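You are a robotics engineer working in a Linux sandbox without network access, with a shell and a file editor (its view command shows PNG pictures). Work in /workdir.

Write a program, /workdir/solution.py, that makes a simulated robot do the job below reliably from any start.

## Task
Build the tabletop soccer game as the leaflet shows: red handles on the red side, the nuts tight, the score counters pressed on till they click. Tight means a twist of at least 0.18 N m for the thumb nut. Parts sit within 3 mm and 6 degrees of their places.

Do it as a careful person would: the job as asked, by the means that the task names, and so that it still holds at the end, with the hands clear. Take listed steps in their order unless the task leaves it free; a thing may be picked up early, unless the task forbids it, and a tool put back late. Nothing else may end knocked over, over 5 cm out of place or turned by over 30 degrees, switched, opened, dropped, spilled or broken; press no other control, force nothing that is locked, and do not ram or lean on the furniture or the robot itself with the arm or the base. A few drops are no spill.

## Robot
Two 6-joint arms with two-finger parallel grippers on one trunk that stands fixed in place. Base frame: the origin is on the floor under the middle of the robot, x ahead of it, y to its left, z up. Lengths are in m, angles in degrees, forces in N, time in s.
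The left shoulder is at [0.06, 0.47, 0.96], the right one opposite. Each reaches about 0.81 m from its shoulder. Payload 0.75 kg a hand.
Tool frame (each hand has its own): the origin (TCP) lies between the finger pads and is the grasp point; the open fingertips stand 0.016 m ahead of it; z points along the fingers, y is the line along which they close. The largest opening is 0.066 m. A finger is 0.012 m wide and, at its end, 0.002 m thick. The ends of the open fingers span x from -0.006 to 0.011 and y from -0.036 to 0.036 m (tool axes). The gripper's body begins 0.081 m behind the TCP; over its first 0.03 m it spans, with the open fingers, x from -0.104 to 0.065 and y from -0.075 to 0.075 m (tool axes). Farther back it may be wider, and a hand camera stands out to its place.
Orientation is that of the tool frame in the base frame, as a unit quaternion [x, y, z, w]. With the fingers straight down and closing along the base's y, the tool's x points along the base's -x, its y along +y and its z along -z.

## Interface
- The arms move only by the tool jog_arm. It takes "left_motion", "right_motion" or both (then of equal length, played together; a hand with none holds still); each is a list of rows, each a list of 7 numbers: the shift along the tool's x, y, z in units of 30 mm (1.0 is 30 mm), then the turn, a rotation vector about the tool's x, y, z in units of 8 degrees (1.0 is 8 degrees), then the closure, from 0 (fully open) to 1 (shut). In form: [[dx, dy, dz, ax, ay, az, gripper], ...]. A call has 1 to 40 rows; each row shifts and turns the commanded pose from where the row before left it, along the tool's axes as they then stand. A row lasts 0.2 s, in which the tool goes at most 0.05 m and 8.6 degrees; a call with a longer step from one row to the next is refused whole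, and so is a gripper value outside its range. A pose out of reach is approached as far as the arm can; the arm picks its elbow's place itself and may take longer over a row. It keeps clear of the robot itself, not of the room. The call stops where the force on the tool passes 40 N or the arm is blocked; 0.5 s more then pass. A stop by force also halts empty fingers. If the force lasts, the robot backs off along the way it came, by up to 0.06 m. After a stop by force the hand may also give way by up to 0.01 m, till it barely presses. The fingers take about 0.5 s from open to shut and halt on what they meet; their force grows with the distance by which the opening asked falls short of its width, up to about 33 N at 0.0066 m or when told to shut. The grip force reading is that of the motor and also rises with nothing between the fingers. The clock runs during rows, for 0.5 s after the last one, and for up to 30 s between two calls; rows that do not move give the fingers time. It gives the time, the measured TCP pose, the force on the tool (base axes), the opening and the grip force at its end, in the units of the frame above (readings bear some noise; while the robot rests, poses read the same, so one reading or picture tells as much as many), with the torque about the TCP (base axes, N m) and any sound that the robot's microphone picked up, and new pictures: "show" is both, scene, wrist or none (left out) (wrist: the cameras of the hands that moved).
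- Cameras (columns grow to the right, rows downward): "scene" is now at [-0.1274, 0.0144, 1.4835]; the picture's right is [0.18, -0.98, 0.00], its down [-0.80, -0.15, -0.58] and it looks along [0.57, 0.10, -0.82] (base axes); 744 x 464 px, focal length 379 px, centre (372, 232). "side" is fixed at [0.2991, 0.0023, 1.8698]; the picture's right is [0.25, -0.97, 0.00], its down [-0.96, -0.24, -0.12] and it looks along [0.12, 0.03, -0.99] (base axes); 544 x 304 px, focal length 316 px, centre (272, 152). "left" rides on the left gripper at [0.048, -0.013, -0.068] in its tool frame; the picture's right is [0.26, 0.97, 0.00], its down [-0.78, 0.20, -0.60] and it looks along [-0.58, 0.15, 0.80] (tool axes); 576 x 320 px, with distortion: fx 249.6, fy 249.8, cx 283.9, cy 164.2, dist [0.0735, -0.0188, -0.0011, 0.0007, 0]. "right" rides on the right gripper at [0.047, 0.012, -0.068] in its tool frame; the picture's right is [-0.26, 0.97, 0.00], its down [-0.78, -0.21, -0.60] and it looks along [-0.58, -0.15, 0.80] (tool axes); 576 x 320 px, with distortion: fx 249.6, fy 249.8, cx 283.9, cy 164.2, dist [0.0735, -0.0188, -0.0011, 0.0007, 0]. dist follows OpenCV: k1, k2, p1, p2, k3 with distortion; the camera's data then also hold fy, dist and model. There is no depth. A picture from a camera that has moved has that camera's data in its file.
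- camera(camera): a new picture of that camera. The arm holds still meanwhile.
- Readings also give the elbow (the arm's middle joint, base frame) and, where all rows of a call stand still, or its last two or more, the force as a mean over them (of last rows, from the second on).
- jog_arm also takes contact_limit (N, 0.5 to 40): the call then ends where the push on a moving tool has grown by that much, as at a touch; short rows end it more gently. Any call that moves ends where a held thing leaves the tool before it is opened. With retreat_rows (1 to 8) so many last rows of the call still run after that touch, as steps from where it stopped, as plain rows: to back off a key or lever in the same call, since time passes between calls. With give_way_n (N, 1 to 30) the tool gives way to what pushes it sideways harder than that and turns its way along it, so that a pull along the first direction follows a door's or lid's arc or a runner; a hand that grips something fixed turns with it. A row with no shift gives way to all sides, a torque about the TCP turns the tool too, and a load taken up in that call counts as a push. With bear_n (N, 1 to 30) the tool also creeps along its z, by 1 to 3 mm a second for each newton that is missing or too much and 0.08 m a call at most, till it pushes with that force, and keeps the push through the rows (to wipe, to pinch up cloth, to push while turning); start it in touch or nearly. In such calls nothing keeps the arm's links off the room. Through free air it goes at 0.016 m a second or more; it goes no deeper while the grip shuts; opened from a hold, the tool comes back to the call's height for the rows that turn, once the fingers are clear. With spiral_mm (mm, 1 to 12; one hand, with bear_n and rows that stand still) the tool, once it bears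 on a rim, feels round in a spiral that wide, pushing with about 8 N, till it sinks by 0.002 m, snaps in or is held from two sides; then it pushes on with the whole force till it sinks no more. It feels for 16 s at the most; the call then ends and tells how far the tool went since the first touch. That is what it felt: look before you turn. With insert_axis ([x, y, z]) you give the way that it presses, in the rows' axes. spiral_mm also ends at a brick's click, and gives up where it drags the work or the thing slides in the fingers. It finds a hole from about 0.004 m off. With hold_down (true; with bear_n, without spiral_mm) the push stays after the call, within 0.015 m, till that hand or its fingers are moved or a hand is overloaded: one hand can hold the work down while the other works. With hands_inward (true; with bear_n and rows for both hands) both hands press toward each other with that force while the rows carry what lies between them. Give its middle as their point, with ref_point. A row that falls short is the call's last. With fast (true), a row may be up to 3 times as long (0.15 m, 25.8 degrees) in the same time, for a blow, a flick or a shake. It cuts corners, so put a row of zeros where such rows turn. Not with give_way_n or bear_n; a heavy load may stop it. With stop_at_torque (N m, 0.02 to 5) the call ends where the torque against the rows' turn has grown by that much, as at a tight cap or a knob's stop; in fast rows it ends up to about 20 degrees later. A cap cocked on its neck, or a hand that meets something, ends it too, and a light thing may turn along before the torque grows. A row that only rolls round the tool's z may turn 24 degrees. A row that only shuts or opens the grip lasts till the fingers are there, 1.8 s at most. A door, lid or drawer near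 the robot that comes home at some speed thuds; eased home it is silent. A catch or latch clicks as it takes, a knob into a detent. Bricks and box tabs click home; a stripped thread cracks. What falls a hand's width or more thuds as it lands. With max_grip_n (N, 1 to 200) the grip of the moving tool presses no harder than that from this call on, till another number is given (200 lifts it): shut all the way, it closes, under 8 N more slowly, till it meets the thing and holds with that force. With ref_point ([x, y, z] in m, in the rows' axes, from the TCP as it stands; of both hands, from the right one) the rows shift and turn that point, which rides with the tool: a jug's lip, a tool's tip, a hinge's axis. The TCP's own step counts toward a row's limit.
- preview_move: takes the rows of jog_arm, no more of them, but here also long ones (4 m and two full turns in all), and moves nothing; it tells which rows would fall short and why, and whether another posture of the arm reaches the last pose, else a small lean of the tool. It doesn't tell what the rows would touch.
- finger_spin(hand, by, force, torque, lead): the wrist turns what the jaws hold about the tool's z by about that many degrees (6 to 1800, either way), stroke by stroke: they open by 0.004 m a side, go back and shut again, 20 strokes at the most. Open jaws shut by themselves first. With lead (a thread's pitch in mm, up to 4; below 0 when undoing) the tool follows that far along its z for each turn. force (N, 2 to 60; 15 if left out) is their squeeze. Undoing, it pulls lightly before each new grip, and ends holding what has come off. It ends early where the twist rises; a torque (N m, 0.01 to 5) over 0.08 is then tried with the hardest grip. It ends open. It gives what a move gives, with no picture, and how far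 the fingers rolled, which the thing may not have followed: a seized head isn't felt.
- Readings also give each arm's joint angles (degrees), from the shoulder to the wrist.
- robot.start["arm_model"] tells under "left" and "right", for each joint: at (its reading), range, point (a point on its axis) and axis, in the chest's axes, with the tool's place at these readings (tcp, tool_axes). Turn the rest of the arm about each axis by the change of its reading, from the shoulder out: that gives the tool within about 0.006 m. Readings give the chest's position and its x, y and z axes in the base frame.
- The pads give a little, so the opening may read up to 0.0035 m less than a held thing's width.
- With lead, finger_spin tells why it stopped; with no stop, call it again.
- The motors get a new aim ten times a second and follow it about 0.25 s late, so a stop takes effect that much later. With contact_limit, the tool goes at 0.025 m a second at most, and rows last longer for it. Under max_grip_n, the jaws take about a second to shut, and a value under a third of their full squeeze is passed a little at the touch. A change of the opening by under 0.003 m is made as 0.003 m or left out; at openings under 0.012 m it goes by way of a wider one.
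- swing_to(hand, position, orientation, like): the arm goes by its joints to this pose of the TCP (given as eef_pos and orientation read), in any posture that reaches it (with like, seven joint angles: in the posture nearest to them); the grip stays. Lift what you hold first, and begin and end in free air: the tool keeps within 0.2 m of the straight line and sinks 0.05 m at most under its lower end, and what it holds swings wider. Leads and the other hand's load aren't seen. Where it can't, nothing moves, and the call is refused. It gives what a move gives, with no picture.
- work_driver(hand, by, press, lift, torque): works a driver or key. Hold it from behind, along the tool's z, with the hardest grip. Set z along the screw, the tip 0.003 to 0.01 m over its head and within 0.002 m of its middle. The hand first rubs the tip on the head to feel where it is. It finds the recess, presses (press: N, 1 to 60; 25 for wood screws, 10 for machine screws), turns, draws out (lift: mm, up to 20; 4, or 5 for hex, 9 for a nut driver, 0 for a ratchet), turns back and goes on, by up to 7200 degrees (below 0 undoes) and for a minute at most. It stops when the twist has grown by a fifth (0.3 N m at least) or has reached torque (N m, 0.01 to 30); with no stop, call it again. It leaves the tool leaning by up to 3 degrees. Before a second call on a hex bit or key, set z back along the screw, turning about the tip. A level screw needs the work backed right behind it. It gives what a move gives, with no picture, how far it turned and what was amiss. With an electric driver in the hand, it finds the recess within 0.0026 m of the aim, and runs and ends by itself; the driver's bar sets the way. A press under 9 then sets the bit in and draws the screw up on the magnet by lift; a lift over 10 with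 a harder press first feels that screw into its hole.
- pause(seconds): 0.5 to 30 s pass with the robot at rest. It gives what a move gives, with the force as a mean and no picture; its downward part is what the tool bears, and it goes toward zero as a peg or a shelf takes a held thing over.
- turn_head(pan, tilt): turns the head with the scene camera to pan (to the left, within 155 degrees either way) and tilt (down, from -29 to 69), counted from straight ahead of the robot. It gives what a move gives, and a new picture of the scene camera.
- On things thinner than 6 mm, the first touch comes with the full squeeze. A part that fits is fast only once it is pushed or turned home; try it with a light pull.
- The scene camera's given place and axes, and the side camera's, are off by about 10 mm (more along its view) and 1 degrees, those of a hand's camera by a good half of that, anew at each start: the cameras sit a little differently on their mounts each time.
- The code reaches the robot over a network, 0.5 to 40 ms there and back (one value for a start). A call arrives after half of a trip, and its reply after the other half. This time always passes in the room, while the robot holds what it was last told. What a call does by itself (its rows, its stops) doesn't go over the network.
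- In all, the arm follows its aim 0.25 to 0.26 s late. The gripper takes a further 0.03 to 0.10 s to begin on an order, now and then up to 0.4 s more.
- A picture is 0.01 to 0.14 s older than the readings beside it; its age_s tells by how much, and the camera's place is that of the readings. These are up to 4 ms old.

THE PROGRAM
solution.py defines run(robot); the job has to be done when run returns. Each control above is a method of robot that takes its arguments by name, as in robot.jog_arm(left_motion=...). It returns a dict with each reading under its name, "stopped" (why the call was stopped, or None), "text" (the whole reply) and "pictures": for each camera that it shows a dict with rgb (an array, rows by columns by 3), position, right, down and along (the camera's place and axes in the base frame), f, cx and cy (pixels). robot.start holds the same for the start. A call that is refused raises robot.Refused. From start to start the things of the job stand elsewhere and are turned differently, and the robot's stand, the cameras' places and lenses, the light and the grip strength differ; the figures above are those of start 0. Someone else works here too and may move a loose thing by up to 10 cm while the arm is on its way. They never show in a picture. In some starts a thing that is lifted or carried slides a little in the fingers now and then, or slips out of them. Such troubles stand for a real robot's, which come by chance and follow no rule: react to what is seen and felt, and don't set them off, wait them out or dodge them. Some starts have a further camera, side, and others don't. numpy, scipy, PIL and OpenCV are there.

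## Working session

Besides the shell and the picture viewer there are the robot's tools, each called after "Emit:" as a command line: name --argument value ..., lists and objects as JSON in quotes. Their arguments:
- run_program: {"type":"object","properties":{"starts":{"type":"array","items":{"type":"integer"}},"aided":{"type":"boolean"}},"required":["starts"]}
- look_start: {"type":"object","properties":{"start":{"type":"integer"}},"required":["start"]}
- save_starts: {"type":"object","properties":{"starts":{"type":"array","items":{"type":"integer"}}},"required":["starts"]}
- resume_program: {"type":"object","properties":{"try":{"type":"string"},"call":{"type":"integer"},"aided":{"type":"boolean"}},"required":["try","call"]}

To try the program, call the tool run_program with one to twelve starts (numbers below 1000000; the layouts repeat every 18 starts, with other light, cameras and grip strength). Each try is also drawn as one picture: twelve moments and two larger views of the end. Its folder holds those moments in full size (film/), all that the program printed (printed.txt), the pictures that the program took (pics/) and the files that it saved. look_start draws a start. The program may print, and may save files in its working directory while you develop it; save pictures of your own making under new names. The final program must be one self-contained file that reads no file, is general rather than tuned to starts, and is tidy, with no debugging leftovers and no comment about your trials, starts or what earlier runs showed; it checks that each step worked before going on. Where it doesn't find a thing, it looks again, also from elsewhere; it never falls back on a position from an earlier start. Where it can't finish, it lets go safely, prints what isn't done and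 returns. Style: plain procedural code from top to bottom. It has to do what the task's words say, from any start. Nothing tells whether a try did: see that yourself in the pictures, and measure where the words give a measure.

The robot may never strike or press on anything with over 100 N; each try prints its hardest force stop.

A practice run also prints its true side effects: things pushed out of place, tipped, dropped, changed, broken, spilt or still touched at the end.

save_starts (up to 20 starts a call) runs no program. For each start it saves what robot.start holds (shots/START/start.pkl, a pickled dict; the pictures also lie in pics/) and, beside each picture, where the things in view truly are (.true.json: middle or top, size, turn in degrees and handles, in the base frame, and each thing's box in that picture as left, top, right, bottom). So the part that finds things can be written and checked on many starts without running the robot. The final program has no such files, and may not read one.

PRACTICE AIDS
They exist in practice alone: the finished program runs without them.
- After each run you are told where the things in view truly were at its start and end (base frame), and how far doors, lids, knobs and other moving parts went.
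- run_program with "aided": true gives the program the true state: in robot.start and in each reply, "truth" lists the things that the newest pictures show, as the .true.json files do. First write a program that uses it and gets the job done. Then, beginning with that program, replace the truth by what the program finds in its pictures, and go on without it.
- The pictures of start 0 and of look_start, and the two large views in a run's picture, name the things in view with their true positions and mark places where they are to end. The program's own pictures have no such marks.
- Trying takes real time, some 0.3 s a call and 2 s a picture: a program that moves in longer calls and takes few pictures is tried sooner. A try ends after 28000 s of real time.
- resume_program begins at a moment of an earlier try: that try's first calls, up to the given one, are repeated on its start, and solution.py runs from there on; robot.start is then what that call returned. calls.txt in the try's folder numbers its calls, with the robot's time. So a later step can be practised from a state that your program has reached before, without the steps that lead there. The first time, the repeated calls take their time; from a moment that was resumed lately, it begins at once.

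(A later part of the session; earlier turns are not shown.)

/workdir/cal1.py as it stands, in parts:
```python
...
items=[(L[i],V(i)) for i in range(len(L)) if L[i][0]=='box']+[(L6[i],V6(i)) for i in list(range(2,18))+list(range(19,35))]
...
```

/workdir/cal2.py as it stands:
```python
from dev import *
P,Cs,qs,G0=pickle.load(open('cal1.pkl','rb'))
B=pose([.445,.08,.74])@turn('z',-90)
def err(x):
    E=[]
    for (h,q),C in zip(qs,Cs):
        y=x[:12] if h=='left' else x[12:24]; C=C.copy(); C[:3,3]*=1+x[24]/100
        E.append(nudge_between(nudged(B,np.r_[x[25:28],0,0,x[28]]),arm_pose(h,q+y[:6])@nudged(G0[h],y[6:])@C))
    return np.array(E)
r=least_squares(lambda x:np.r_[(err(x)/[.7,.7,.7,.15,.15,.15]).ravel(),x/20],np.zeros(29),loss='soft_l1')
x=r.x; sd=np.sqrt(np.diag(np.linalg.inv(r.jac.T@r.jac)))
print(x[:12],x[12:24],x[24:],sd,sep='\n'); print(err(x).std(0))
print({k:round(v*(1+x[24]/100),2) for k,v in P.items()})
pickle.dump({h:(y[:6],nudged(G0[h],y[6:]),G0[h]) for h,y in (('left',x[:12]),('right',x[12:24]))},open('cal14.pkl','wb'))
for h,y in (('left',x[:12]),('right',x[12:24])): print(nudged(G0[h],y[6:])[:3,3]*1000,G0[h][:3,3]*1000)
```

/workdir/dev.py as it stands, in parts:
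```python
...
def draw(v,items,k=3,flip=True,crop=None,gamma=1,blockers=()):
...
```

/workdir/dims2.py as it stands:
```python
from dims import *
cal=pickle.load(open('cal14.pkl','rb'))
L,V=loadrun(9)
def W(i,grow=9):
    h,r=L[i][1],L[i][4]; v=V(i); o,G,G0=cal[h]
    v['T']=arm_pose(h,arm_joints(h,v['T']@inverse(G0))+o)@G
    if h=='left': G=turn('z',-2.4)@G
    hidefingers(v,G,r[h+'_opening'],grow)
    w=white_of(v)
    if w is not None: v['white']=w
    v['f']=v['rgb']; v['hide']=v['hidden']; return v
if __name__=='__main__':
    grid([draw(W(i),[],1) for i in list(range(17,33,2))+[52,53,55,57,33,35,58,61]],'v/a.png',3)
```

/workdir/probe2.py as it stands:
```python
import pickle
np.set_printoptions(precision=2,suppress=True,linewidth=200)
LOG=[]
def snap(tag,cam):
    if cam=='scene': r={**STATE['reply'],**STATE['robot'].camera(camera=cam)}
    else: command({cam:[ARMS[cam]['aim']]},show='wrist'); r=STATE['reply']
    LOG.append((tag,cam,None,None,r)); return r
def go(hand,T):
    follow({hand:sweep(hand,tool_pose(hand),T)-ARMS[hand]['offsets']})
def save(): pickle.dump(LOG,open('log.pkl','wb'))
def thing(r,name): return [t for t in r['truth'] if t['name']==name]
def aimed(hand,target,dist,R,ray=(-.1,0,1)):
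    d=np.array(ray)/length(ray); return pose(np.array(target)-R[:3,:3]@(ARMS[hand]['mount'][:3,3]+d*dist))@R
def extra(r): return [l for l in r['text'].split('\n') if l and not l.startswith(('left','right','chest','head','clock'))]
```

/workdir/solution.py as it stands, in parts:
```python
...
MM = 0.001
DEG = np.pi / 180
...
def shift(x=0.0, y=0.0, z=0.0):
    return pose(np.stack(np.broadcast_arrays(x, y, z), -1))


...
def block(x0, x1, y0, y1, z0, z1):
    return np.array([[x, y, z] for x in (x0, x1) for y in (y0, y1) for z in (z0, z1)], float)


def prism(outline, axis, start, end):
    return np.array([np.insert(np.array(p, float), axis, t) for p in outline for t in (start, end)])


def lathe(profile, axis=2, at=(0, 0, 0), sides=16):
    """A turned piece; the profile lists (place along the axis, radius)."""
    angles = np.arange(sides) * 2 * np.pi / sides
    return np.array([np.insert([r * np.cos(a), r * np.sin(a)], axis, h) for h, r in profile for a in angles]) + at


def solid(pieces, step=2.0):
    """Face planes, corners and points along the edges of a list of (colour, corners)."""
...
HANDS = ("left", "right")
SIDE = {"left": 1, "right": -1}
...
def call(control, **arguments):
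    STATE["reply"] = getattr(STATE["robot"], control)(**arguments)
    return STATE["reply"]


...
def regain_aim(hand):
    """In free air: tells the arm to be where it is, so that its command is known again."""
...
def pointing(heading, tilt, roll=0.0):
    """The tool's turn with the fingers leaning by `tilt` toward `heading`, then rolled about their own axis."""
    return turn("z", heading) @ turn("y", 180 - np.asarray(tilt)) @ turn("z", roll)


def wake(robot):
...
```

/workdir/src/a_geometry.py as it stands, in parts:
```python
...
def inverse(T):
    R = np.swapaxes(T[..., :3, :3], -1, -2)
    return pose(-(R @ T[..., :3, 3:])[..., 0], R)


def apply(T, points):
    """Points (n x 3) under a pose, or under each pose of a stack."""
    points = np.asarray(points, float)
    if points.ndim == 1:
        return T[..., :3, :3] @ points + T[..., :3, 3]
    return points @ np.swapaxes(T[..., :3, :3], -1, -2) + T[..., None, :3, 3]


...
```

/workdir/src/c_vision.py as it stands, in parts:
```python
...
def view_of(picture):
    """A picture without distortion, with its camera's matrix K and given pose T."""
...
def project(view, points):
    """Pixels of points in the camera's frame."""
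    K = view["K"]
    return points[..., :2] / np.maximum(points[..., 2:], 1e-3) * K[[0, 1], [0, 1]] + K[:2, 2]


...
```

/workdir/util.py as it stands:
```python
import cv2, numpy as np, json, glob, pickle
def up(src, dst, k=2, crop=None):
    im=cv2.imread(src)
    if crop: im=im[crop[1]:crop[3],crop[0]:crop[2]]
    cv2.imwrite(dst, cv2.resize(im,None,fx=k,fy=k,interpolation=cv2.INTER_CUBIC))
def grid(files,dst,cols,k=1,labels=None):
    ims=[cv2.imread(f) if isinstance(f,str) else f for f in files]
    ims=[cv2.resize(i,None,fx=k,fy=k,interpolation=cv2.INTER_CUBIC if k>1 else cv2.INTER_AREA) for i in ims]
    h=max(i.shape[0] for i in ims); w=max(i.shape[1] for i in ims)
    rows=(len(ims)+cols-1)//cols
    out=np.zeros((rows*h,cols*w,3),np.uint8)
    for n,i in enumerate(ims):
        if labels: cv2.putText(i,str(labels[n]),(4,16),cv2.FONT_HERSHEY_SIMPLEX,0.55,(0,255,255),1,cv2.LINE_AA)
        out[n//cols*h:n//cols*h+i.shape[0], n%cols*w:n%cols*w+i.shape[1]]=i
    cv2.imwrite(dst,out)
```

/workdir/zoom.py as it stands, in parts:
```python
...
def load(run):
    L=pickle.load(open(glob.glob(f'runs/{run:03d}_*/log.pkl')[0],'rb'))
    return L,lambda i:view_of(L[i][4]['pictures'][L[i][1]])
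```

```bash
cd /workdir && python3 cal2.py; cat runs/009_start14/calls.txt | tail -3; ls runs/009_start14 runs/009_start14/film | head -30; python3 - <<'EOF'
from dev import *
ims=[]
for i in (1,10,2,15):
    s=pickle.load(open(f'shots/{i}/start.pkl','rb')); v=view_of(s['pictures']['scene'])
    c=project(v,apply(inverse(v['T']),[.48,.42,.77]))
    ims.append(draw(v,[],4,flip=False,crop=(c[0]-85,c[1]-55,c[0]+85,c[1]+55)))
grid(ims,'v/a.png',2)
EOF
```

```text
[  1.01  -0.16   0.2   -1.92   0.57  -0.9   10.36  -6.54 -13.51  -0.21   0.71   2.19]
[ 1.15  0.07  0.05 -1.99 -1.68  1.76  3.16  3.1  -2.32  0.02  0.09 -0.11]
[-0.98  0.64  1.72  1.52  0.27]
[ 0.07  0.14  0.18  0.04  0.09 11.92  3.68 11.3   1.12  0.09  0.05 11.92  0.06  0.14  0.17  0.04  0.07 11.91  3.25 10.56  1.08  0.04  0.04 11.91  0.31  0.59  0.55  0.86  0.08]
[0.34 0.41 0.42 0.21 0.22 0.09]
{'tb': np.float64(7.82), 'H': np.float64(66.28), 'xo': np.float64(136.56), 'xi': np.float64(124.47), 'yo': np.float64(86.79), 'yi': np.float64(74.86), 'yg': np.float64(35.92), 'xs': np.float64(124.63), 'ys': np.float64(80.34), 'xa': np.float64(88.45), 'ya': np.float64(34.94), 's1': np.float64(31.84), 's2': np.float64(94.59), 'sw': np.float64(4.62), 'sb': np.float64(50.27), 'st': np.float64(3.02), 'sc': np.float64(6.0), 'rc': np.float64(21.79), 'zs': np.float64(38.74), 'zs0': np.float64(15.96), 'xst': np.float64(132.48), 'lw': np.float64(-0.04), 'xb': np.float64(165.92), 'zt': np.float64(87.6), 'rs': np.float64(2.72), 'g0': np.float64(128.2), 'g1': np.float64(132.68), 'gy': np.float64(40.71)}
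[ 54.32 -17.63 -77.34] [ 43.97 -11.09 -63.83]
[ 50.79  15.6  -70.16] [ 47.63  12.5  -67.84]
168 412.1 s jog_arm
169 412.8 s jog_arm
170 418.5 s jog_arm
runs/009_start14:
calls.txt
film
film.png
log.pkl
pics
printed.txt
solution.py

runs/009_start14/film:
00_0s.png
01_17s.png
02_29s.png
03_55s.png
04_78s.png
05_107s.png
06_131s.png
07_181s.png
08_217s.png
09_280s.png
10_332s.png
11_419s.png
```

View /workdir/v/a.png

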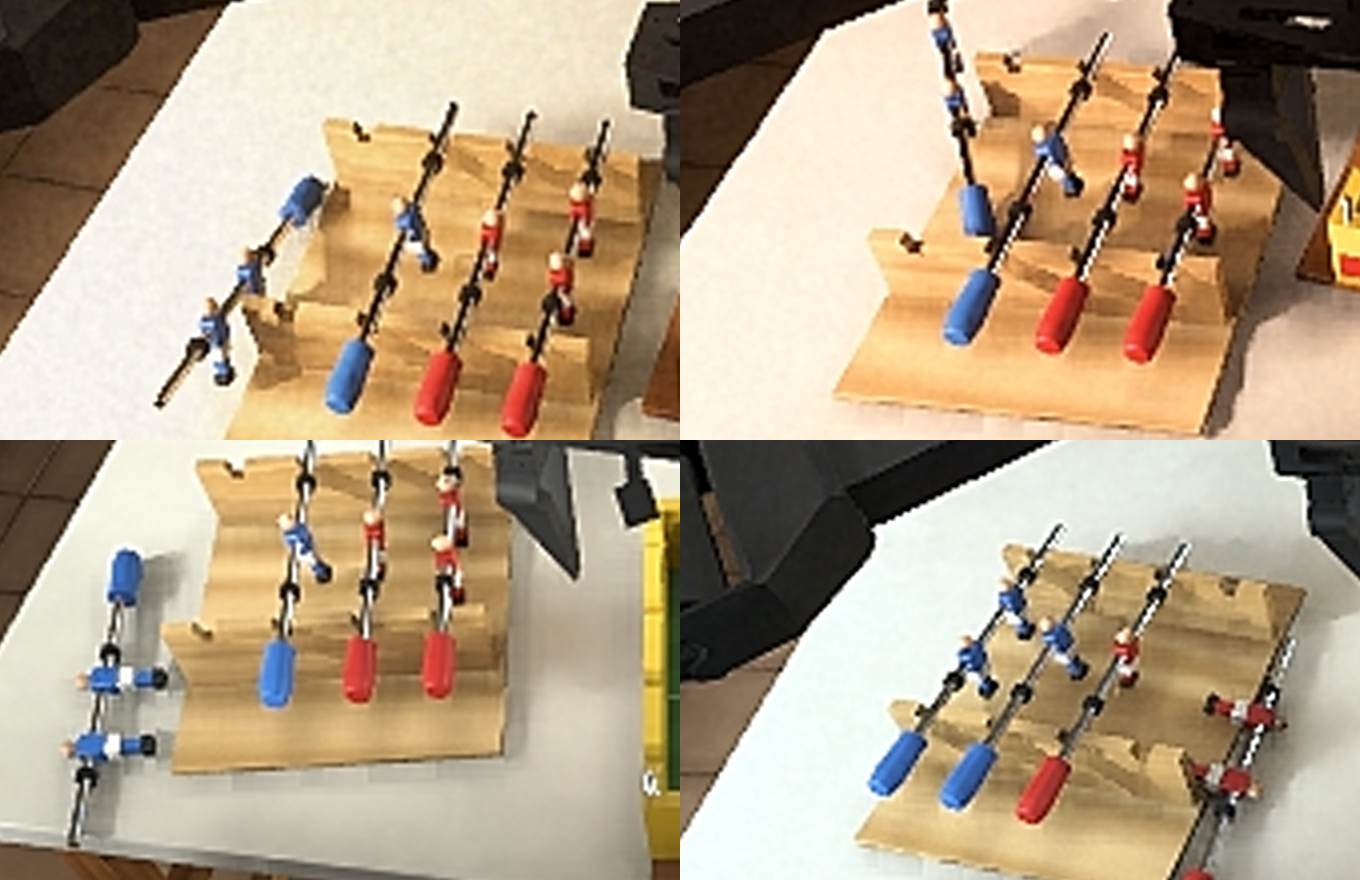

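```bash
cd /workdir && rm -f v/*.png && mkdir -p old && mv b1.py b2.py cal1.py cal2.py dims.py dims2.py dyn.py f1.py kin.py lab.py probe_lib.py kin6.pkl box4.pkl cal1.pkl old/ && cat > src/d_parts.py <<'EOF'


# ---------------------------------------------------------------- the parts of the game (mm)

def bead(radius, half_length, axis, at):
    return lathe([(half_length * np.sin(a), radius * np.cos(a)) for a in np.array([-70, -25, 25, 70]) * DEG], axis, at, 10)


def box_solid():
    """+x is the blue end and +y the blue side."""
    pieces = [("brown", block(-167, 167, -87, 87, 0, 8)), ("green", block(-125, 125, -75, 75, 7, 8.05))]
    for s, colour in ((1, "blue"), (-1, "red")):
        pieces += [(colour, block(s * 88.7, s * 125, -35, 35, 7, 8.1)), (colour, block(-133, 133, s * 76, s * 87.1, 16, 39)),
                   ("yellow", block(-137, 137, s * 75, s * 87, 8, 50.4))]
        cuts = [-137, -95, -32, 32, 95, 137]
        for k in range(5):
            left, right = k > 0, k < 4
            a, b = cuts[k] + 4.6 * left, cuts[k + 1] - 4.6 * right
            side = [(a, 49), (a, 60.4), (a + 3 * left, 66.4), (b - 3 * right, 66.4), (b, 60.4), (b, 49)]
            pieces.append(("yellow", prism(side, 1, s * 75, s * 87)))
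        for t in (1, -1):
            pieces += [("yellow", block(s * a, s * b, t * c, t * d, 8, 66.4))
                       for a, b, c, d in ((125, 137, 41, 76), (125, 128.5, 36, 42), (133.3, 137, 36, 42))]
            pieces.append(("other", lathe([(65, 2.8), (87.5, 2.8), (88.5, 2)], at=(s * 125, t * 80.8, 0), sides=10)))
    return solid(pieces)


def goal_solid(colour):
    """Open toward -x, with a tongue on each side and two pegs on its roof."""
    pieces = [(colour, block(0, 38, -35, 35, 58, 64)), (colour, block(35, 38, -35, 35, 0, 63)),
              ("other", block(34.8, 37, -31, 31, 0.05, 58))]
    for s in (1, -1):
        pieces += [(colour, block(0, 38, s * 31, s * 35, 0, 63)), (colour, block(4, 8, s * 34, s * 40, 0, 58)),
                   (colour, lathe([(63, 2.5), (70, 2.5), (71, 1.5)], at=(21, s * 17, 0), sides=10))]
    return solid(pieces)


def rod_solid(colour, players):
    """The shaft lies along y, with the handle at -y."""
    pieces = [("black", lathe([(-109, 4), (111, 4)], 1, sides=12)),
              (colour, lathe([(-108, 9.6), (-142, 10.3), (-151, 8.8), (-154, 5.8)], 1, sides=12))]
    pieces += [("black", lathe([(y - 4, 7), (y + 4, 7)], 1, sides=12)) for y in (-55, 55)]
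    for y in players:
        pieces += [("other", bead(6, 6, 2, (0, y, 14))), (colour, block(-5.5, 5.5, y - 8, y + 8, -10, 9)),
                   ("other", block(-5.3, 5.3, y - 7.9, y + 7.9, -21, -9)), (colour, block(-2.7, 2.7, y - 4.5, y + 4.5, -34, -20)),
                   ("black", block(-4, 4, y - 6.5, y + 6.5, -42, -33))]
    return solid(pieces)


def rail_solid():
    return solid([("brown", block(-139, 139, -10, 10, 0, 12))]
                 + [("other", lathe([(-0.05, 3.9), (12.05, 3.9)], at=(x, 0, 0), sides=12)) for x in (-125, 125)])


def nut_solid():
    return solid([("black", lathe([(4, 13.5), (15, 13.5)])), ("black", lathe([(0, 8), (5, 8)], sides=12)),
                  ("other", lathe([(-0.05, 3.4), (15.05, 3.4)], sides=12))])


def counter_solid(colour):
    pieces = [("cream", block(-8, 8, -30, 30, 0, 9))] + [(colour, bead(7.3, 4.2, 1, (0, k * 9.2, 20))) for k in range(-2, 3)]
    for s in (1, -1):
        pieces += [("cream", block(-8, 8, s * 26, s * 30, 8, 28)), ("other", lathe([(-0.05, 3.6), (9.05, 3.6)], at=(0, s * 17, 0), sides=10))]
    return solid(pieces)


def board_solid():
    return solid([("tan", block(-130, 130, -165, 165, 0, 8))] + [("tan", block(25, 125, y - 5, y + 5, 7, 16)) for y in (-75, 75)], 4)


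def rack_solid():
    return solid([("tan", block(-115, 115, -150, 150, 0, 8))] + [("tan", block(-108, 108, y - 5, y + 5, 7, 64)) for y in (-71, 89)], 4)


def finger_section(z, width):
    """The corners of one finger's cross-section at this place along the tool, with the fingers `width` apart."""
    k = (16 - z) / 36
    return np.array([[x, width / MM / 2 + y, z] for x in (-2.5 - 12.4 * k, 7.5 + 7.5 * k) for y in (3.45 * k, min(1.5 + 15.8 * k, 42))])


def finger_pieces(width, back):
    return [("black", np.vstack([finger_section(16, width), finger_section(back, width)]) * [1, s, 1]) for s in (1, -1)]
EOF
cat > main.py <<'EOF'
def run(robot):
    wake(robot)
    for h in HANDS: regain_aim(h)
    for h in HANDS: go(h,shift(.3,SIDE[h]*.5,1.05)@pointing(0,0))
    r=call('turn_head',pan=5,tilt=50); LOG.append(('scene','scene',None,None,r))
    pickle.dump({k:v for k,v in robot.start.items() if k=='truth'},open('truth0.pkl','wb'))
    save()
    import os,sys
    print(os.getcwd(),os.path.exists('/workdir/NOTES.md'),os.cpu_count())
EOF
cat src/*.py probe2.py main.py > solution.py; cp old/*.pkl /tmp/ 2>/dev/null
```

```text
(no output)
```

Emit:
run_program --starts '[0,1,2,3,4,5,6,7,8]' --aided true

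```text
start 0: the program ran to its end; ended at 10 s after 5 calls; force stops 0; side effects: none; picture: runs/010_start0/film.png
truly, at the start (base frame, m): soccer game box middle [0.532, 0.03, 0.784], turned 1.0 degrees; red keeper rod middle [0.502, 0.374, 0.787], turned -88.0 degrees; blue striker rod middle [0.499, 0.48, 0.787], turned -88.0 degrees; red striker rod middle [0.503, 0.318, 0.787], turned -88.0 degrees; blue keeper rod middle [0.501, 0.425, 0.787], turned -88.0 degrees; red goal middle [0.631, -0.212, 0.783], turned 84.0 degrees; top rail middle [0.532, -0.301, 0.762], turned 1.0 degrees; blue goal middle [0.525, -0.227, 0.783], turned -89.0 degrees; top rail middle [0.533, -0.355, 0.762], turned 1.0 degrees; red score counter middle [0.359, -0.136, 0.753], turned -179.0 degrees; thumb nut middle [0.704, -0.211, 0.751], turned -79.0 degrees; thumb nut middle [0.605, -0.149, 0.755], turned -89.0 degrees; blue score counter middle [0.411, -0.125, 0.756], turned 127.0 degrees; thumb nut middle [0.545, -0.15, 0.755], turned -89.0 degrees; thumb nut middle [0.478, -0.13, 0.755], turned 53.0 degrees; soccer parts board middle [0.532, -0.253, 0.748], turned -89.0 degrees
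truly, at the end (base frame, m): soccer game box middle [0.532, 0.03, 0.784], turned 1.0 degrees; red keeper rod middle [0.502, 0.374, 0.787], turned -88.0 degrees; blue striker rod middle [0.499, 0.48, 0.787], turned -88.0 degrees; red striker rod middle [0.503, 0.318, 0.787], turned -88.0 degrees; blue keeper rod middle [0.501, 0.425, 0.787], turned -88.0 degrees; red goal middle [0.631, -0.212, 0.783], turned 84.0 degrees; top rail middle [0.532, -0.301, 0.762], turned 1.0 degrees; blue goal middle [0.525, -0.227, 0.783], turned -89.0 degrees; top rail middle [0.533, -0.355, 0.762], turned 1.0 degrees; red score counter middle [0.359, -0.136, 0.753], turned -179.0 degrees; thumb nut middle [0.704, -0.211, 0.751], turned -79.0 degrees; thumb nut middle [0.605, -0.149, 0.755], turned -89.0 degrees; blue score counter middle [0.411, -0.125, 0.756], turned 127.0 degrees; thumb nut middle [0.545, -0.15, 0.755], turned -89.0 degrees; thumb nut middle [0.478, -0.13, 0.755], turned 53.0 degrees; rod rack middle [0.505, 0.399, 0.772], turned -88.0 degrees
/workdir/runs/010_start0 True 2

start 1: the program ran to its end; ended at 10 s after 5 calls; force stops 0; side effects: none; picture: runs/010_start1/film.png
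truly, at the start (base frame, m): soccer game box middle [0.482, 0.033, 0.784], turned -90.0 degrees; red keeper rod middle [0.457, 0.32, 0.787], turned -86.0 degrees; blue striker rod middle [0.406, 0.467, 0.775], turned 96.0 degrees; red striker rod middle [0.46, 0.265, 0.787], turned -86.0 degrees; blue keeper rod middle [0.453, 0.371, 0.787], turned -86.0 degrees; red goal middle [0.606, -0.265, 0.783], turned 170.0 degrees; top rail middle [0.465, -0.353, 0.762], turned 177.0 degrees; blue goal middle [0.468, -0.272, 0.783], turned 22.0 degrees; top rail middle [0.485, -0.402, 0.762], turned 0.0 degrees; red score counter middle [0.333, -0.161, 0.753], turned 90.0 degrees; thumb nut middle [0.383, -0.281, 0.755], turned 178.0 degrees; thumb nut middle [0.56, -0.197, 0.755], turned -90.0 degrees; blue score counter middle [0.311, -0.283, 0.754], turned -157.0 degrees; thumb nut middle [0.39, -0.198, 0.755], turned -8.0 degrees; thumb nut middle [0.652, -0.117, 0.747], turned 164.0 degrees; soccer parts board middle [0.485, -0.3, 0.748], turned -90.0 degrees
truly, at the end (base frame, m): soccer game box middle [0.482, 0.033, 0.784], turned -90.0 degrees; red keeper rod middle [0.457, 0.32, 0.787], turned -86.0 degrees; blue striker rod middle [0.406, 0.467, 0.775], turned 96.0 degrees; red striker rod middle [0.46, 0.265, 0.787], turned -86.0 degrees; blue keeper rod middle [0.453, 0.371, 0.787], turned -86.0 degrees; red goal middle [0.606, -0.265, 0.783], turned 170.0 degrees; top rail middle [0.465, -0.353, 0.762], turned 177.0 degrees; blue goal middle [0.468, -0.272, 0.783], turned 22.0 degrees; top rail middle [0.485, -0.402, 0.762], turned 0.0 degrees; red score counter middle [0.333, -0.161, 0.753], turned 90.0 degrees; thumb nut middle [0.383, -0.281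, 0.755], turned 178.0 degrees; thumb nut middle [0.56, -0.197, 0.755], turned -90.0 degrees; blue score counter middle [0.311, -0.283, 0.754], turned -157.0 degrees; thumb nut middle [0.39, -0.198, 0.755], turned -8.0 degrees; thumb nut middle [0.652, -0.117, 0.747], turned 164.0 degrees; rod rack middle [0.458, 0.346, 0.772], turned -86.0 degrees
/workdir/runs/010_start1 True 2

start 2: the program ran to its end; ended at 10 s after 5 calls; force stops 0; side effects: none; picture: runs/010_start2/film.png
truly, at the start (base frame, m): soccer game box middle [0.459, 0.1, 0.784], turned -169.0 degrees; red keeper rod middle [0.507, 0.398, 0.787], turned -78.0 degrees; blue striker rod middle [0.398, 0.567, 0.748], turned 86.0 degrees; red striker rod middle [0.518, 0.344, 0.787], turned -78.0 degrees; blue keeper rod middle [0.496, 0.449, 0.787], turned -78.0 degrees; red goal middle [0.646, -0.217, 0.783], turned -179.0 degrees; top rail middle [0.625, -0.295, 0.757], turned 173.0 degrees; blue goal middle [0.557, -0.154, 0.783], turned 176.0 degrees; top rail middle [0.496, -0.38, 0.757], turned 12.0 degrees; red score counter middle [0.406, -0.156, 0.756], turned 83.0 degrees; thumb nut middle [0.641, -0.123, 0.755], turned -101.0 degrees; thumb nut middle [0.372, -0.216, 0.755], turned -134.0 degrees; blue score counter middle [0.386, -0.262, 0.756], turned -45.0 degrees; thumb nut middle [0.366, -0.31, 0.755], turned -101.0 degrees; thumb nut middle [0.328, -0.112, 0.751], turned 6.0 degrees; rod rack middle [0.505, 0.424, 0.772], turned -78.0 degrees
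truly, at the end (base frame, m): soccer game box middle [0.459, 0.1, 0.784], turned -169.0 degrees; red keeper rod middle [0.507, 0.398, 0.787], turned -78.0 degrees; blue striker rod middle [0.398, 0.567, 0.748], turned 86.0 degrees; red striker rod middle [0.518, 0.344, 0.787], turned -78.0 degrees; blue keeper rod middle [0.496, 0.449, 0.787], turned -78.0 degrees; red goal middle [0.646, -0.217, 0.783], turned -179.0 degrees; top rail middle [0.625, -0.295, 0.757], turned 173.0 degrees; blue goal middle [0.557, -0.154, 0.783], turned 176.0 degrees; top rail middle [0.496, -0.38, 0.757], turned 12.0 degrees; red score counter middle [0.406, -0.156, 0.756], turned 83.0 degrees; thumb nut middle [0.641, -0.123, 0.755], turned -101.0 degrees; thumb nut middle [0.372, -0.216, 0.755], turned -134.0 degrees; blue score counter middle [0.386, -0.262, 0.756], turned -45.0 degrees; thumb nut middle [0.366, -0.31, 0.755], turned -101.0 degrees; thumb nut middle [0.328, -0.112, 0.751], turned 6.0 degrees; rod rack middle [0.505, 0.424, 0.772], turned -78.0 degrees
/workdir/runs/010_start2 True 2

start 3: the program ran to its end; ended at 11 s after 5 calls; force stops 0; side effects: none; picture: runs/010_start3/film.png
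truly, at the start (base frame, m): soccer game box middle [0.485, 0.032, 0.784], turned -4.0 degrees; red keeper rod middle [0.511, 0.349, 0.787], turned -83.0 degrees; blue striker rod middle [0.498, 0.454, 0.787], turned -83.0 degrees; red striker rod middle [0.517, 0.294, 0.787], turned -83.0 degrees; blue keeper rod middle [0.504, 0.4, 0.787], turned -83.0 degrees; red goal middle [0.593, -0.274, 0.783], turned -90.0 degrees; top rail middle [0.485, -0.348, 0.762], turned 0.0 degrees; blue goal middle [0.438, -0.259, 0.783], turned -99.0 degrees; top rail middle [0.52, -0.414, 0.762], turned -170.0 degrees; red score counter middle [0.363, -0.18, 0.756], turned 113.0 degrees; thumb nut middle [0.575, -0.178, 0.755], turned -173.0 degrees; thumb nut middle [0.659, -0.322, 0.751], turned -105.0 degrees; blue score counter middle [0.34, -0.254, 0.756], turned 135.0 degrees; thumb nut middle [0.495, -0.162, 0.752], turned 18.0 degrees; thumb nut middle [0.428, -0.176, 0.755], turned -114.0 degrees; soccer parts board middle [0.485, -0.3, 0.748], turned -90.0 degrees
truly, at the end (base frame, m): soccer game box middle [0.485, 0.032, 0.784], turned -4.0 degrees; red keeper rod middle [0.511, 0.349, 0.787], turned -83.0 degrees; blue striker rod middle [0.498, 0.454, 0.787], turned -83.0 degrees; red striker rod middle [0.517, 0.294, 0.787], turned -83.0 degrees; blue keeper rod middle [0.504, 0.4, 0.787], turned -83.0 degrees; red goal middle [0.593, -0.274, 0.783], turned -90.0 degrees; top rail middle [0.485, -0.348, 0.762], turned 0.0 degrees; blue goal middle [0.438, -0.259, 0.783], turned -99.0 degrees; top rail middle [0.52, -0.414, 0.762], turned -170.0 degrees; red score counter middle [0.363, -0.18, 0.756], turned 113.0 degrees; thumb nut middle [0.575, -0.178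, 0.755], turned -173.0 degrees; thumb nut middle [0.659, -0.322, 0.751], turned -105.0 degrees; blue score counter middle [0.34, -0.254, 0.756], turned 135.0 degrees; thumb nut middle [0.495, -0.162, 0.752], turned 18.0 degrees; thumb nut middle [0.428, -0.176, 0.755], turned -114.0 degrees; rod rack middle [0.511, 0.374, 0.772], turned -83.0 degrees
/workdir/runs/010_start3 True 2

start 4: the program ran to its end; ended at 11 s after 5 calls; force stops 0; side effects: none; picture: runs/010_start4/film.png
truly, at the start (base frame, m): soccer game box middle [0.525, 0.04, 0.784], turned -86.0 degrees; red keeper rod middle [0.469, 0.348, 0.787], turned -81.0 degrees; blue striker rod middle [0.453, 0.454, 0.787], turned -81.0 degrees; red striker rod middle [0.478, 0.294, 0.787], turned -81.0 degrees; blue keeper rod middle [0.461, 0.399, 0.787], turned -81.0 degrees; red goal middle [0.622, -0.265, 0.783], turned -59.0 degrees; top rail middle [0.48, -0.343, 0.762], turned 0.0 degrees; blue goal middle [0.491, -0.291, 0.783], turned -78.0 degrees; top rail middle [0.479, -0.397, 0.762], turned 0.0 degrees; red score counter middle [0.362, -0.169, 0.756], turned 27.0 degrees; thumb nut middle [0.613, -0.176, 0.755], turned 83.0 degrees; thumb nut middle [0.55, -0.174, 0.755], turned 85.0 degrees; blue score counter middle [0.361, -0.266, 0.762], turned -90.0 degrees; thumb nut middle [0.496, -0.192, 0.755], turned -90.0 degrees; thumb nut middle [0.436, -0.191, 0.755], turned -90.0 degrees; soccer parts board middle [0.48, -0.295, 0.748], turned -90.0 degrees
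truly, at the end (base frame, m): soccer game box middle [0.525, 0.04, 0.784], turned -86.0 degrees; red keeper rod middle [0.469, 0.348, 0.787], turned -81.0 degrees; blue striker rod middle [0.453, 0.454, 0.787], turned -81.0 degrees; red striker rod middle [0.478, 0.294, 0.787], turned -81.0 degrees; blue keeper rod middle [0.461, 0.399, 0.787], turned -81.0 degrees; red goal middle [0.622, -0.265, 0.783], turned -59.0 degrees; top rail middle [0.48, -0.343, 0.762], turned 0.0 degrees; blue goal middle [0.491, -0.291, 0.783], turned -78.0 degrees; top rail middle [0.479, -0.397, 0.762], turned 0.0 degrees; red score counter middle [0.362, -0.169, 0.756], turned 27.0 degrees; thumb nut middle [0.613, -0.176, 0.755], turned 83.0 degrees; thumb nut middle [0.55, -0.174, 0.755], turned 85.0 degrees; blue score counter middle [0.361, -0.266, 0.762], turned -90.0 degrees; thumb nut middle [0.496, -0.192, 0.755], turned -90.0 degrees; thumb nut middle [0.436, -0.191, 0.755], turned -90.0 degrees; rod rack middle [0.469, 0.374, 0.772], turned -81.0 degrees
/workdir/runs/010_start4 True 2

start 5: the program ran to its end; ended at 11 s after 5 calls; force stops 0; side effects: none; picture: runs/010_start5/film.png
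truly, at the start (base frame, m): soccer game box middle [0.45, 0.147, 0.784], turned -85.0 degrees; red keeper rod middle [0.402, 0.43, 0.787], turned -88.0 degrees; blue striker rod middle [0.399, 0.537, 0.787], turned -88.0 degrees; red striker rod middle [0.404, 0.375, 0.787], turned -88.0 degrees; blue keeper rod middle [0.4, 0.482, 0.787], turned -88.0 degrees; red goal middle [0.618, -0.179, 0.781], turned 84.0 degrees; top rail middle [0.435, -0.248, 0.762], turned 0.0 degrees; blue goal middle [0.429, -0.174, 0.783], turned -90.0 degrees; top rail middle [0.526, -0.323, 0.761], turned 165.0 degrees; red score counter middle [0.402, -0.213, 0.756], turned 66.0 degrees; thumb nut middle [0.586, -0.073, 0.755], turned 92.0 degrees; thumb nut middle [0.59, -0.124, 0.755], turned 159.0 degrees; blue score counter middle [0.298, -0.14, 0.756], turned -84.0 degrees; thumb nut middle [0.445, -0.127, 0.755], turned 2.0 degrees; thumb nut middle [0.52, -0.074, 0.755], turned 55.0 degrees; soccer parts board middle [0.435, -0.2, 0.748], turned -90.0 degrees
truly, at the end (base frame, m): soccer game box middle [0.45, 0.147, 0.784], turned -85.0 degrees; red keeper rod middle [0.402, 0.43, 0.787], turned -88.0 degrees; blue striker rod middle [0.399, 0.537, 0.787], turned -88.0 degrees; red striker rod middle [0.404, 0.375, 0.787], turned -88.0 degrees; blue keeper rod middle [0.4, 0.482, 0.787], turned -88.0 degrees; red goal middle [0.618, -0.179, 0.781], turned 84.0 degrees; top rail middle [0.435, -0.248, 0.762], turned 0.0 degrees; blue goal middle [0.429, -0.174, 0.783], turned -90.0 degrees; top rail middle [0.526, -0.323, 0.761], turned 165.0 degrees; red score counter middle [0.402, -0.213, 0.756], turned 66.0 degrees; thumb nut middle [0.586, -0.073, 0.755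], turned 92.0 degrees; thumb nut middle [0.59, -0.124, 0.755], turned 159.0 degrees; blue score counter middle [0.298, -0.14, 0.756], turned -84.0 degrees; thumb nut middle [0.445, -0.127, 0.755], turned 2.0 degrees; thumb nut middle [0.52, -0.074, 0.755], turned 55.0 degrees; rod rack middle [0.405, 0.456, 0.772], turned -88.0 degrees
/workdir/runs/010_start5 True 2

start 6: the program ran to its end; ended at 10 s after 5 calls; force stops 0; side effects: none; picture: runs/010_start6/film.png
truly, at the start (base frame, m): soccer game box middle [0.474, 0.193, 0.784], turned -85.0 degrees; red keeper rod middle [0.516, 0.497, 0.787], turned -85.0 degrees; blue striker rod middle [0.507, 0.603, 0.787], turned -85.0 degrees; red striker rod middle [0.521, 0.442, 0.787], turned -85.0 degrees; blue keeper rod middle [0.512, 0.548, 0.787], turned -85.0 degrees; red goal middle [0.602, -0.115, 0.783], turned 124.0 degrees; top rail middle [0.485, -0.198, 0.762], turned 0.0 degrees; blue goal middle [0.411, -0.136, 0.783], turned -97.0 degrees; top rail middle [0.513, -0.297, 0.75], turned 3.0 degrees; red score counter middle [0.338, -0.062, 0.756], turned 177.0 degrees; thumb nut middle [0.63, -0.024, 0.755], turned 171.0 degrees; thumb nut middle [0.658, -0.194, 0.751], turned 57.0 degrees; blue score counter middle [0.317, -0.126, 0.755], turned 161.0 degrees; thumb nut middle [0.5, -0.047, 0.755], turned -90.0 degrees; thumb nut middle [0.443, -0.072, 0.755], turned 56.0 degrees; soccer parts board middle [0.485, -0.15, 0.748], turned -90.0 degrees
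truly, at the end (base frame, m): soccer game box middle [0.474, 0.193, 0.784], turned -85.0 degrees; red keeper rod middle [0.516, 0.497, 0.787], turned -85.0 degrees; blue striker rod middle [0.507, 0.603, 0.787], turned -85.0 degrees; red striker rod middle [0.521, 0.442, 0.787], turned -85.0 degrees; blue keeper rod middle [0.512, 0.548, 0.787], turned -85.0 degrees; red goal middle [0.602, -0.115, 0.783], turned 124.0 degrees; top rail middle [0.485, -0.198, 0.762], turned 0.0 degrees; blue goal middle [0.411, -0.136, 0.783], turned -97.0 degrees; top rail middle [0.513, -0.297, 0.75], turned 3.0 degrees; red score counter middle [0.338, -0.062, 0.756], turned 177.0 degrees; thumb nut middle [0.63, -0.024, 0.755], turned 171.0 degrees; thumb nut middle [0.658, -0.194, 0.751], turned 57.0 degrees; blue score counter middle [0.317, -0.126, 0.755], turned 161.0 degrees; thumb nut middle [0.5, -0.047, 0.755], turned -90.0 degrees; thumb nut middle [0.443, -0.072, 0.755], turned 56.0 degrees; rod rack middle [0.517, 0.523, 0.772], turned -85.0 degrees
/workdir/runs/010_start6 True 2

start 7: the program ran to its end; ended at 11 s after 5 calls; force stops 0; side effects: none; picture: runs/010_start7/film.png
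truly, at the start (base frame, m): soccer game box middle [0.473, 0.131, 0.784], turned -94.0 degrees; red keeper rod middle [0.44, 0.449, 0.787], turned -104.0 degrees; blue striker rod middle [0.465, 0.553, 0.787], turned -104.0 degrees; red striker rod middle [0.427, 0.395, 0.787], turned -104.0 degrees; blue keeper rod middle [0.452, 0.499, 0.787], turned -104.0 degrees; red goal middle [0.612, -0.167, 0.781], turned 97.0 degrees; top rail middle [0.435, -0.248, 0.762], turned 0.0 degrees; blue goal middle [0.409, -0.162, 0.783], turned -56.0 degrees; top rail middle [0.503, -0.303, 0.762], turned -4.0 degrees; red score counter middle [0.285, -0.1, 0.756], turned -147.0 degrees; thumb nut middle [0.595, -0.099, 0.755], turned 57.0 degrees; thumb nut middle [0.508, -0.165, 0.755], turned -17.0 degrees; blue score counter middle [0.303, -0.165, 0.756], turned 89.0 degrees; thumb nut middle [0.454, -0.074, 0.755], turned 77.0 degrees; thumb nut middle [0.523, -0.075, 0.755], turned -112.0 degrees; soccer parts board middle [0.435, -0.2, 0.748], turned -90.0 degrees
truly, at the end (base frame, m): soccer game box middle [0.473, 0.131, 0.784], turned -94.0 degrees; red keeper rod middle [0.44, 0.449, 0.787], turned -104.0 degrees; blue striker rod middle [0.465, 0.553, 0.787], turned -104.0 degrees; red striker rod middle [0.427, 0.395, 0.787], turned -104.0 degrees; blue keeper rod middle [0.452, 0.499, 0.787], turned -104.0 degrees; red goal middle [0.612, -0.167, 0.781], turned 97.0 degrees; top rail middle [0.435, -0.248, 0.762], turned 0.0 degrees; blue goal middle [0.409, -0.162, 0.783], turned -56.0 degrees; top rail middle [0.503, -0.303, 0.762], turned -4.0 degrees; red score counter middle [0.285, -0.1, 0.756], turned -147.0 degrees; thumb nut middle [0.595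, -0.099, 0.755], turned 57.0 degrees; thumb nut middle [0.508, -0.165, 0.755], turned -17.0 degrees; blue score counter middle [0.303, -0.165, 0.756], turned 89.0 degrees; thumb nut middle [0.454, -0.074, 0.755], turned 77.0 degrees; thumb nut middle [0.523, -0.075, 0.755], turned -112.0 degrees; rod rack middle [0.45, 0.473, 0.772], turned -104.0 degrees
/workdir/runs/010_start7 True 2

start 8: the program ran to its end; ended at 11 s after 5 calls; force stops 0; side effects: none; picture: runs/010_start8/film.png
truly, at the start (base frame, m): soccer game box middle [0.482, 0.022, 0.784], turned 154.0 degrees; red keeper rod middle [0.488, 0.336, 0.787], turned -91.0 degrees; blue striker rod middle [0.49, 0.443, 0.787], turned -91.0 degrees; red striker rod middle [0.487, 0.281, 0.787], turned -91.0 degrees; blue keeper rod middle [0.489, 0.387, 0.787], turned -91.0 degrees; red goal middle [0.593, -0.274, 0.783], turned -90.0 degrees; top rail middle [0.485, -0.348, 0.762], turned 0.0 degrees; blue goal middle [0.486, -0.267, 0.783], turned -171.0 degrees; top rail middle [0.515, -0.411, 0.762], turned 176.0 degrees; red score counter middle [0.365, -0.2, 0.762], turned -90.0 degrees; thumb nut middle [0.62, -0.197, 0.755], turned -90.0 degrees; thumb nut middle [0.311, -0.251, 0.749], turned -27.0 degrees; blue score counter middle [0.397, -0.237, 0.756], turned 80.0 degrees; thumb nut middle [0.448, -0.178, 0.755], turned 114.0 degrees; thumb nut middle [0.566, -0.225, 0.755], turned -18.0 degrees; soccer parts board middle [0.485, -0.3, 0.748], turned -90.0 degrees
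truly, at the end (base frame, m): soccer game box middle [0.482, 0.022, 0.784], turned 154.0 degrees; red keeper rod middle [0.488, 0.336, 0.787], turned -91.0 degrees; blue striker rod middle [0.49, 0.443, 0.787], turned -91.0 degrees; red striker rod middle [0.487, 0.281, 0.787], turned -91.0 degrees; blue keeper rod middle [0.489, 0.387, 0.787], turned -91.0 degrees; red goal middle [0.593, -0.274, 0.783], turned -90.0 degrees; top rail middle [0.485, -0.348, 0.762], turned 0.0 degrees; blue goal middle [0.486, -0.267, 0.783], turned -171.0 degrees; top rail middle [0.515, -0.411, 0.762], turned 176.0 degrees; red score counter middle [0.365, -0.2, 0.762], turned -90.0 degrees; thumb nut middle [0.62, -0.197, 0.755], turned -90.0 degrees; thumb nut middle [0.311, -0.251, 0.749], turned -27.0 degrees; blue score counter middle [0.397, -0.237, 0.756], turned 80.0 degrees; thumb nut middle [0.448, -0.178, 0.755], turned 114.0 degrees; thumb nut middle [0.566, -0.225, 0.755], turned -18.0 degrees; rod rack middle [0.492, 0.362, 0.772], turned -91.0 degrees
/workdir/runs/010_start8 True 2
```

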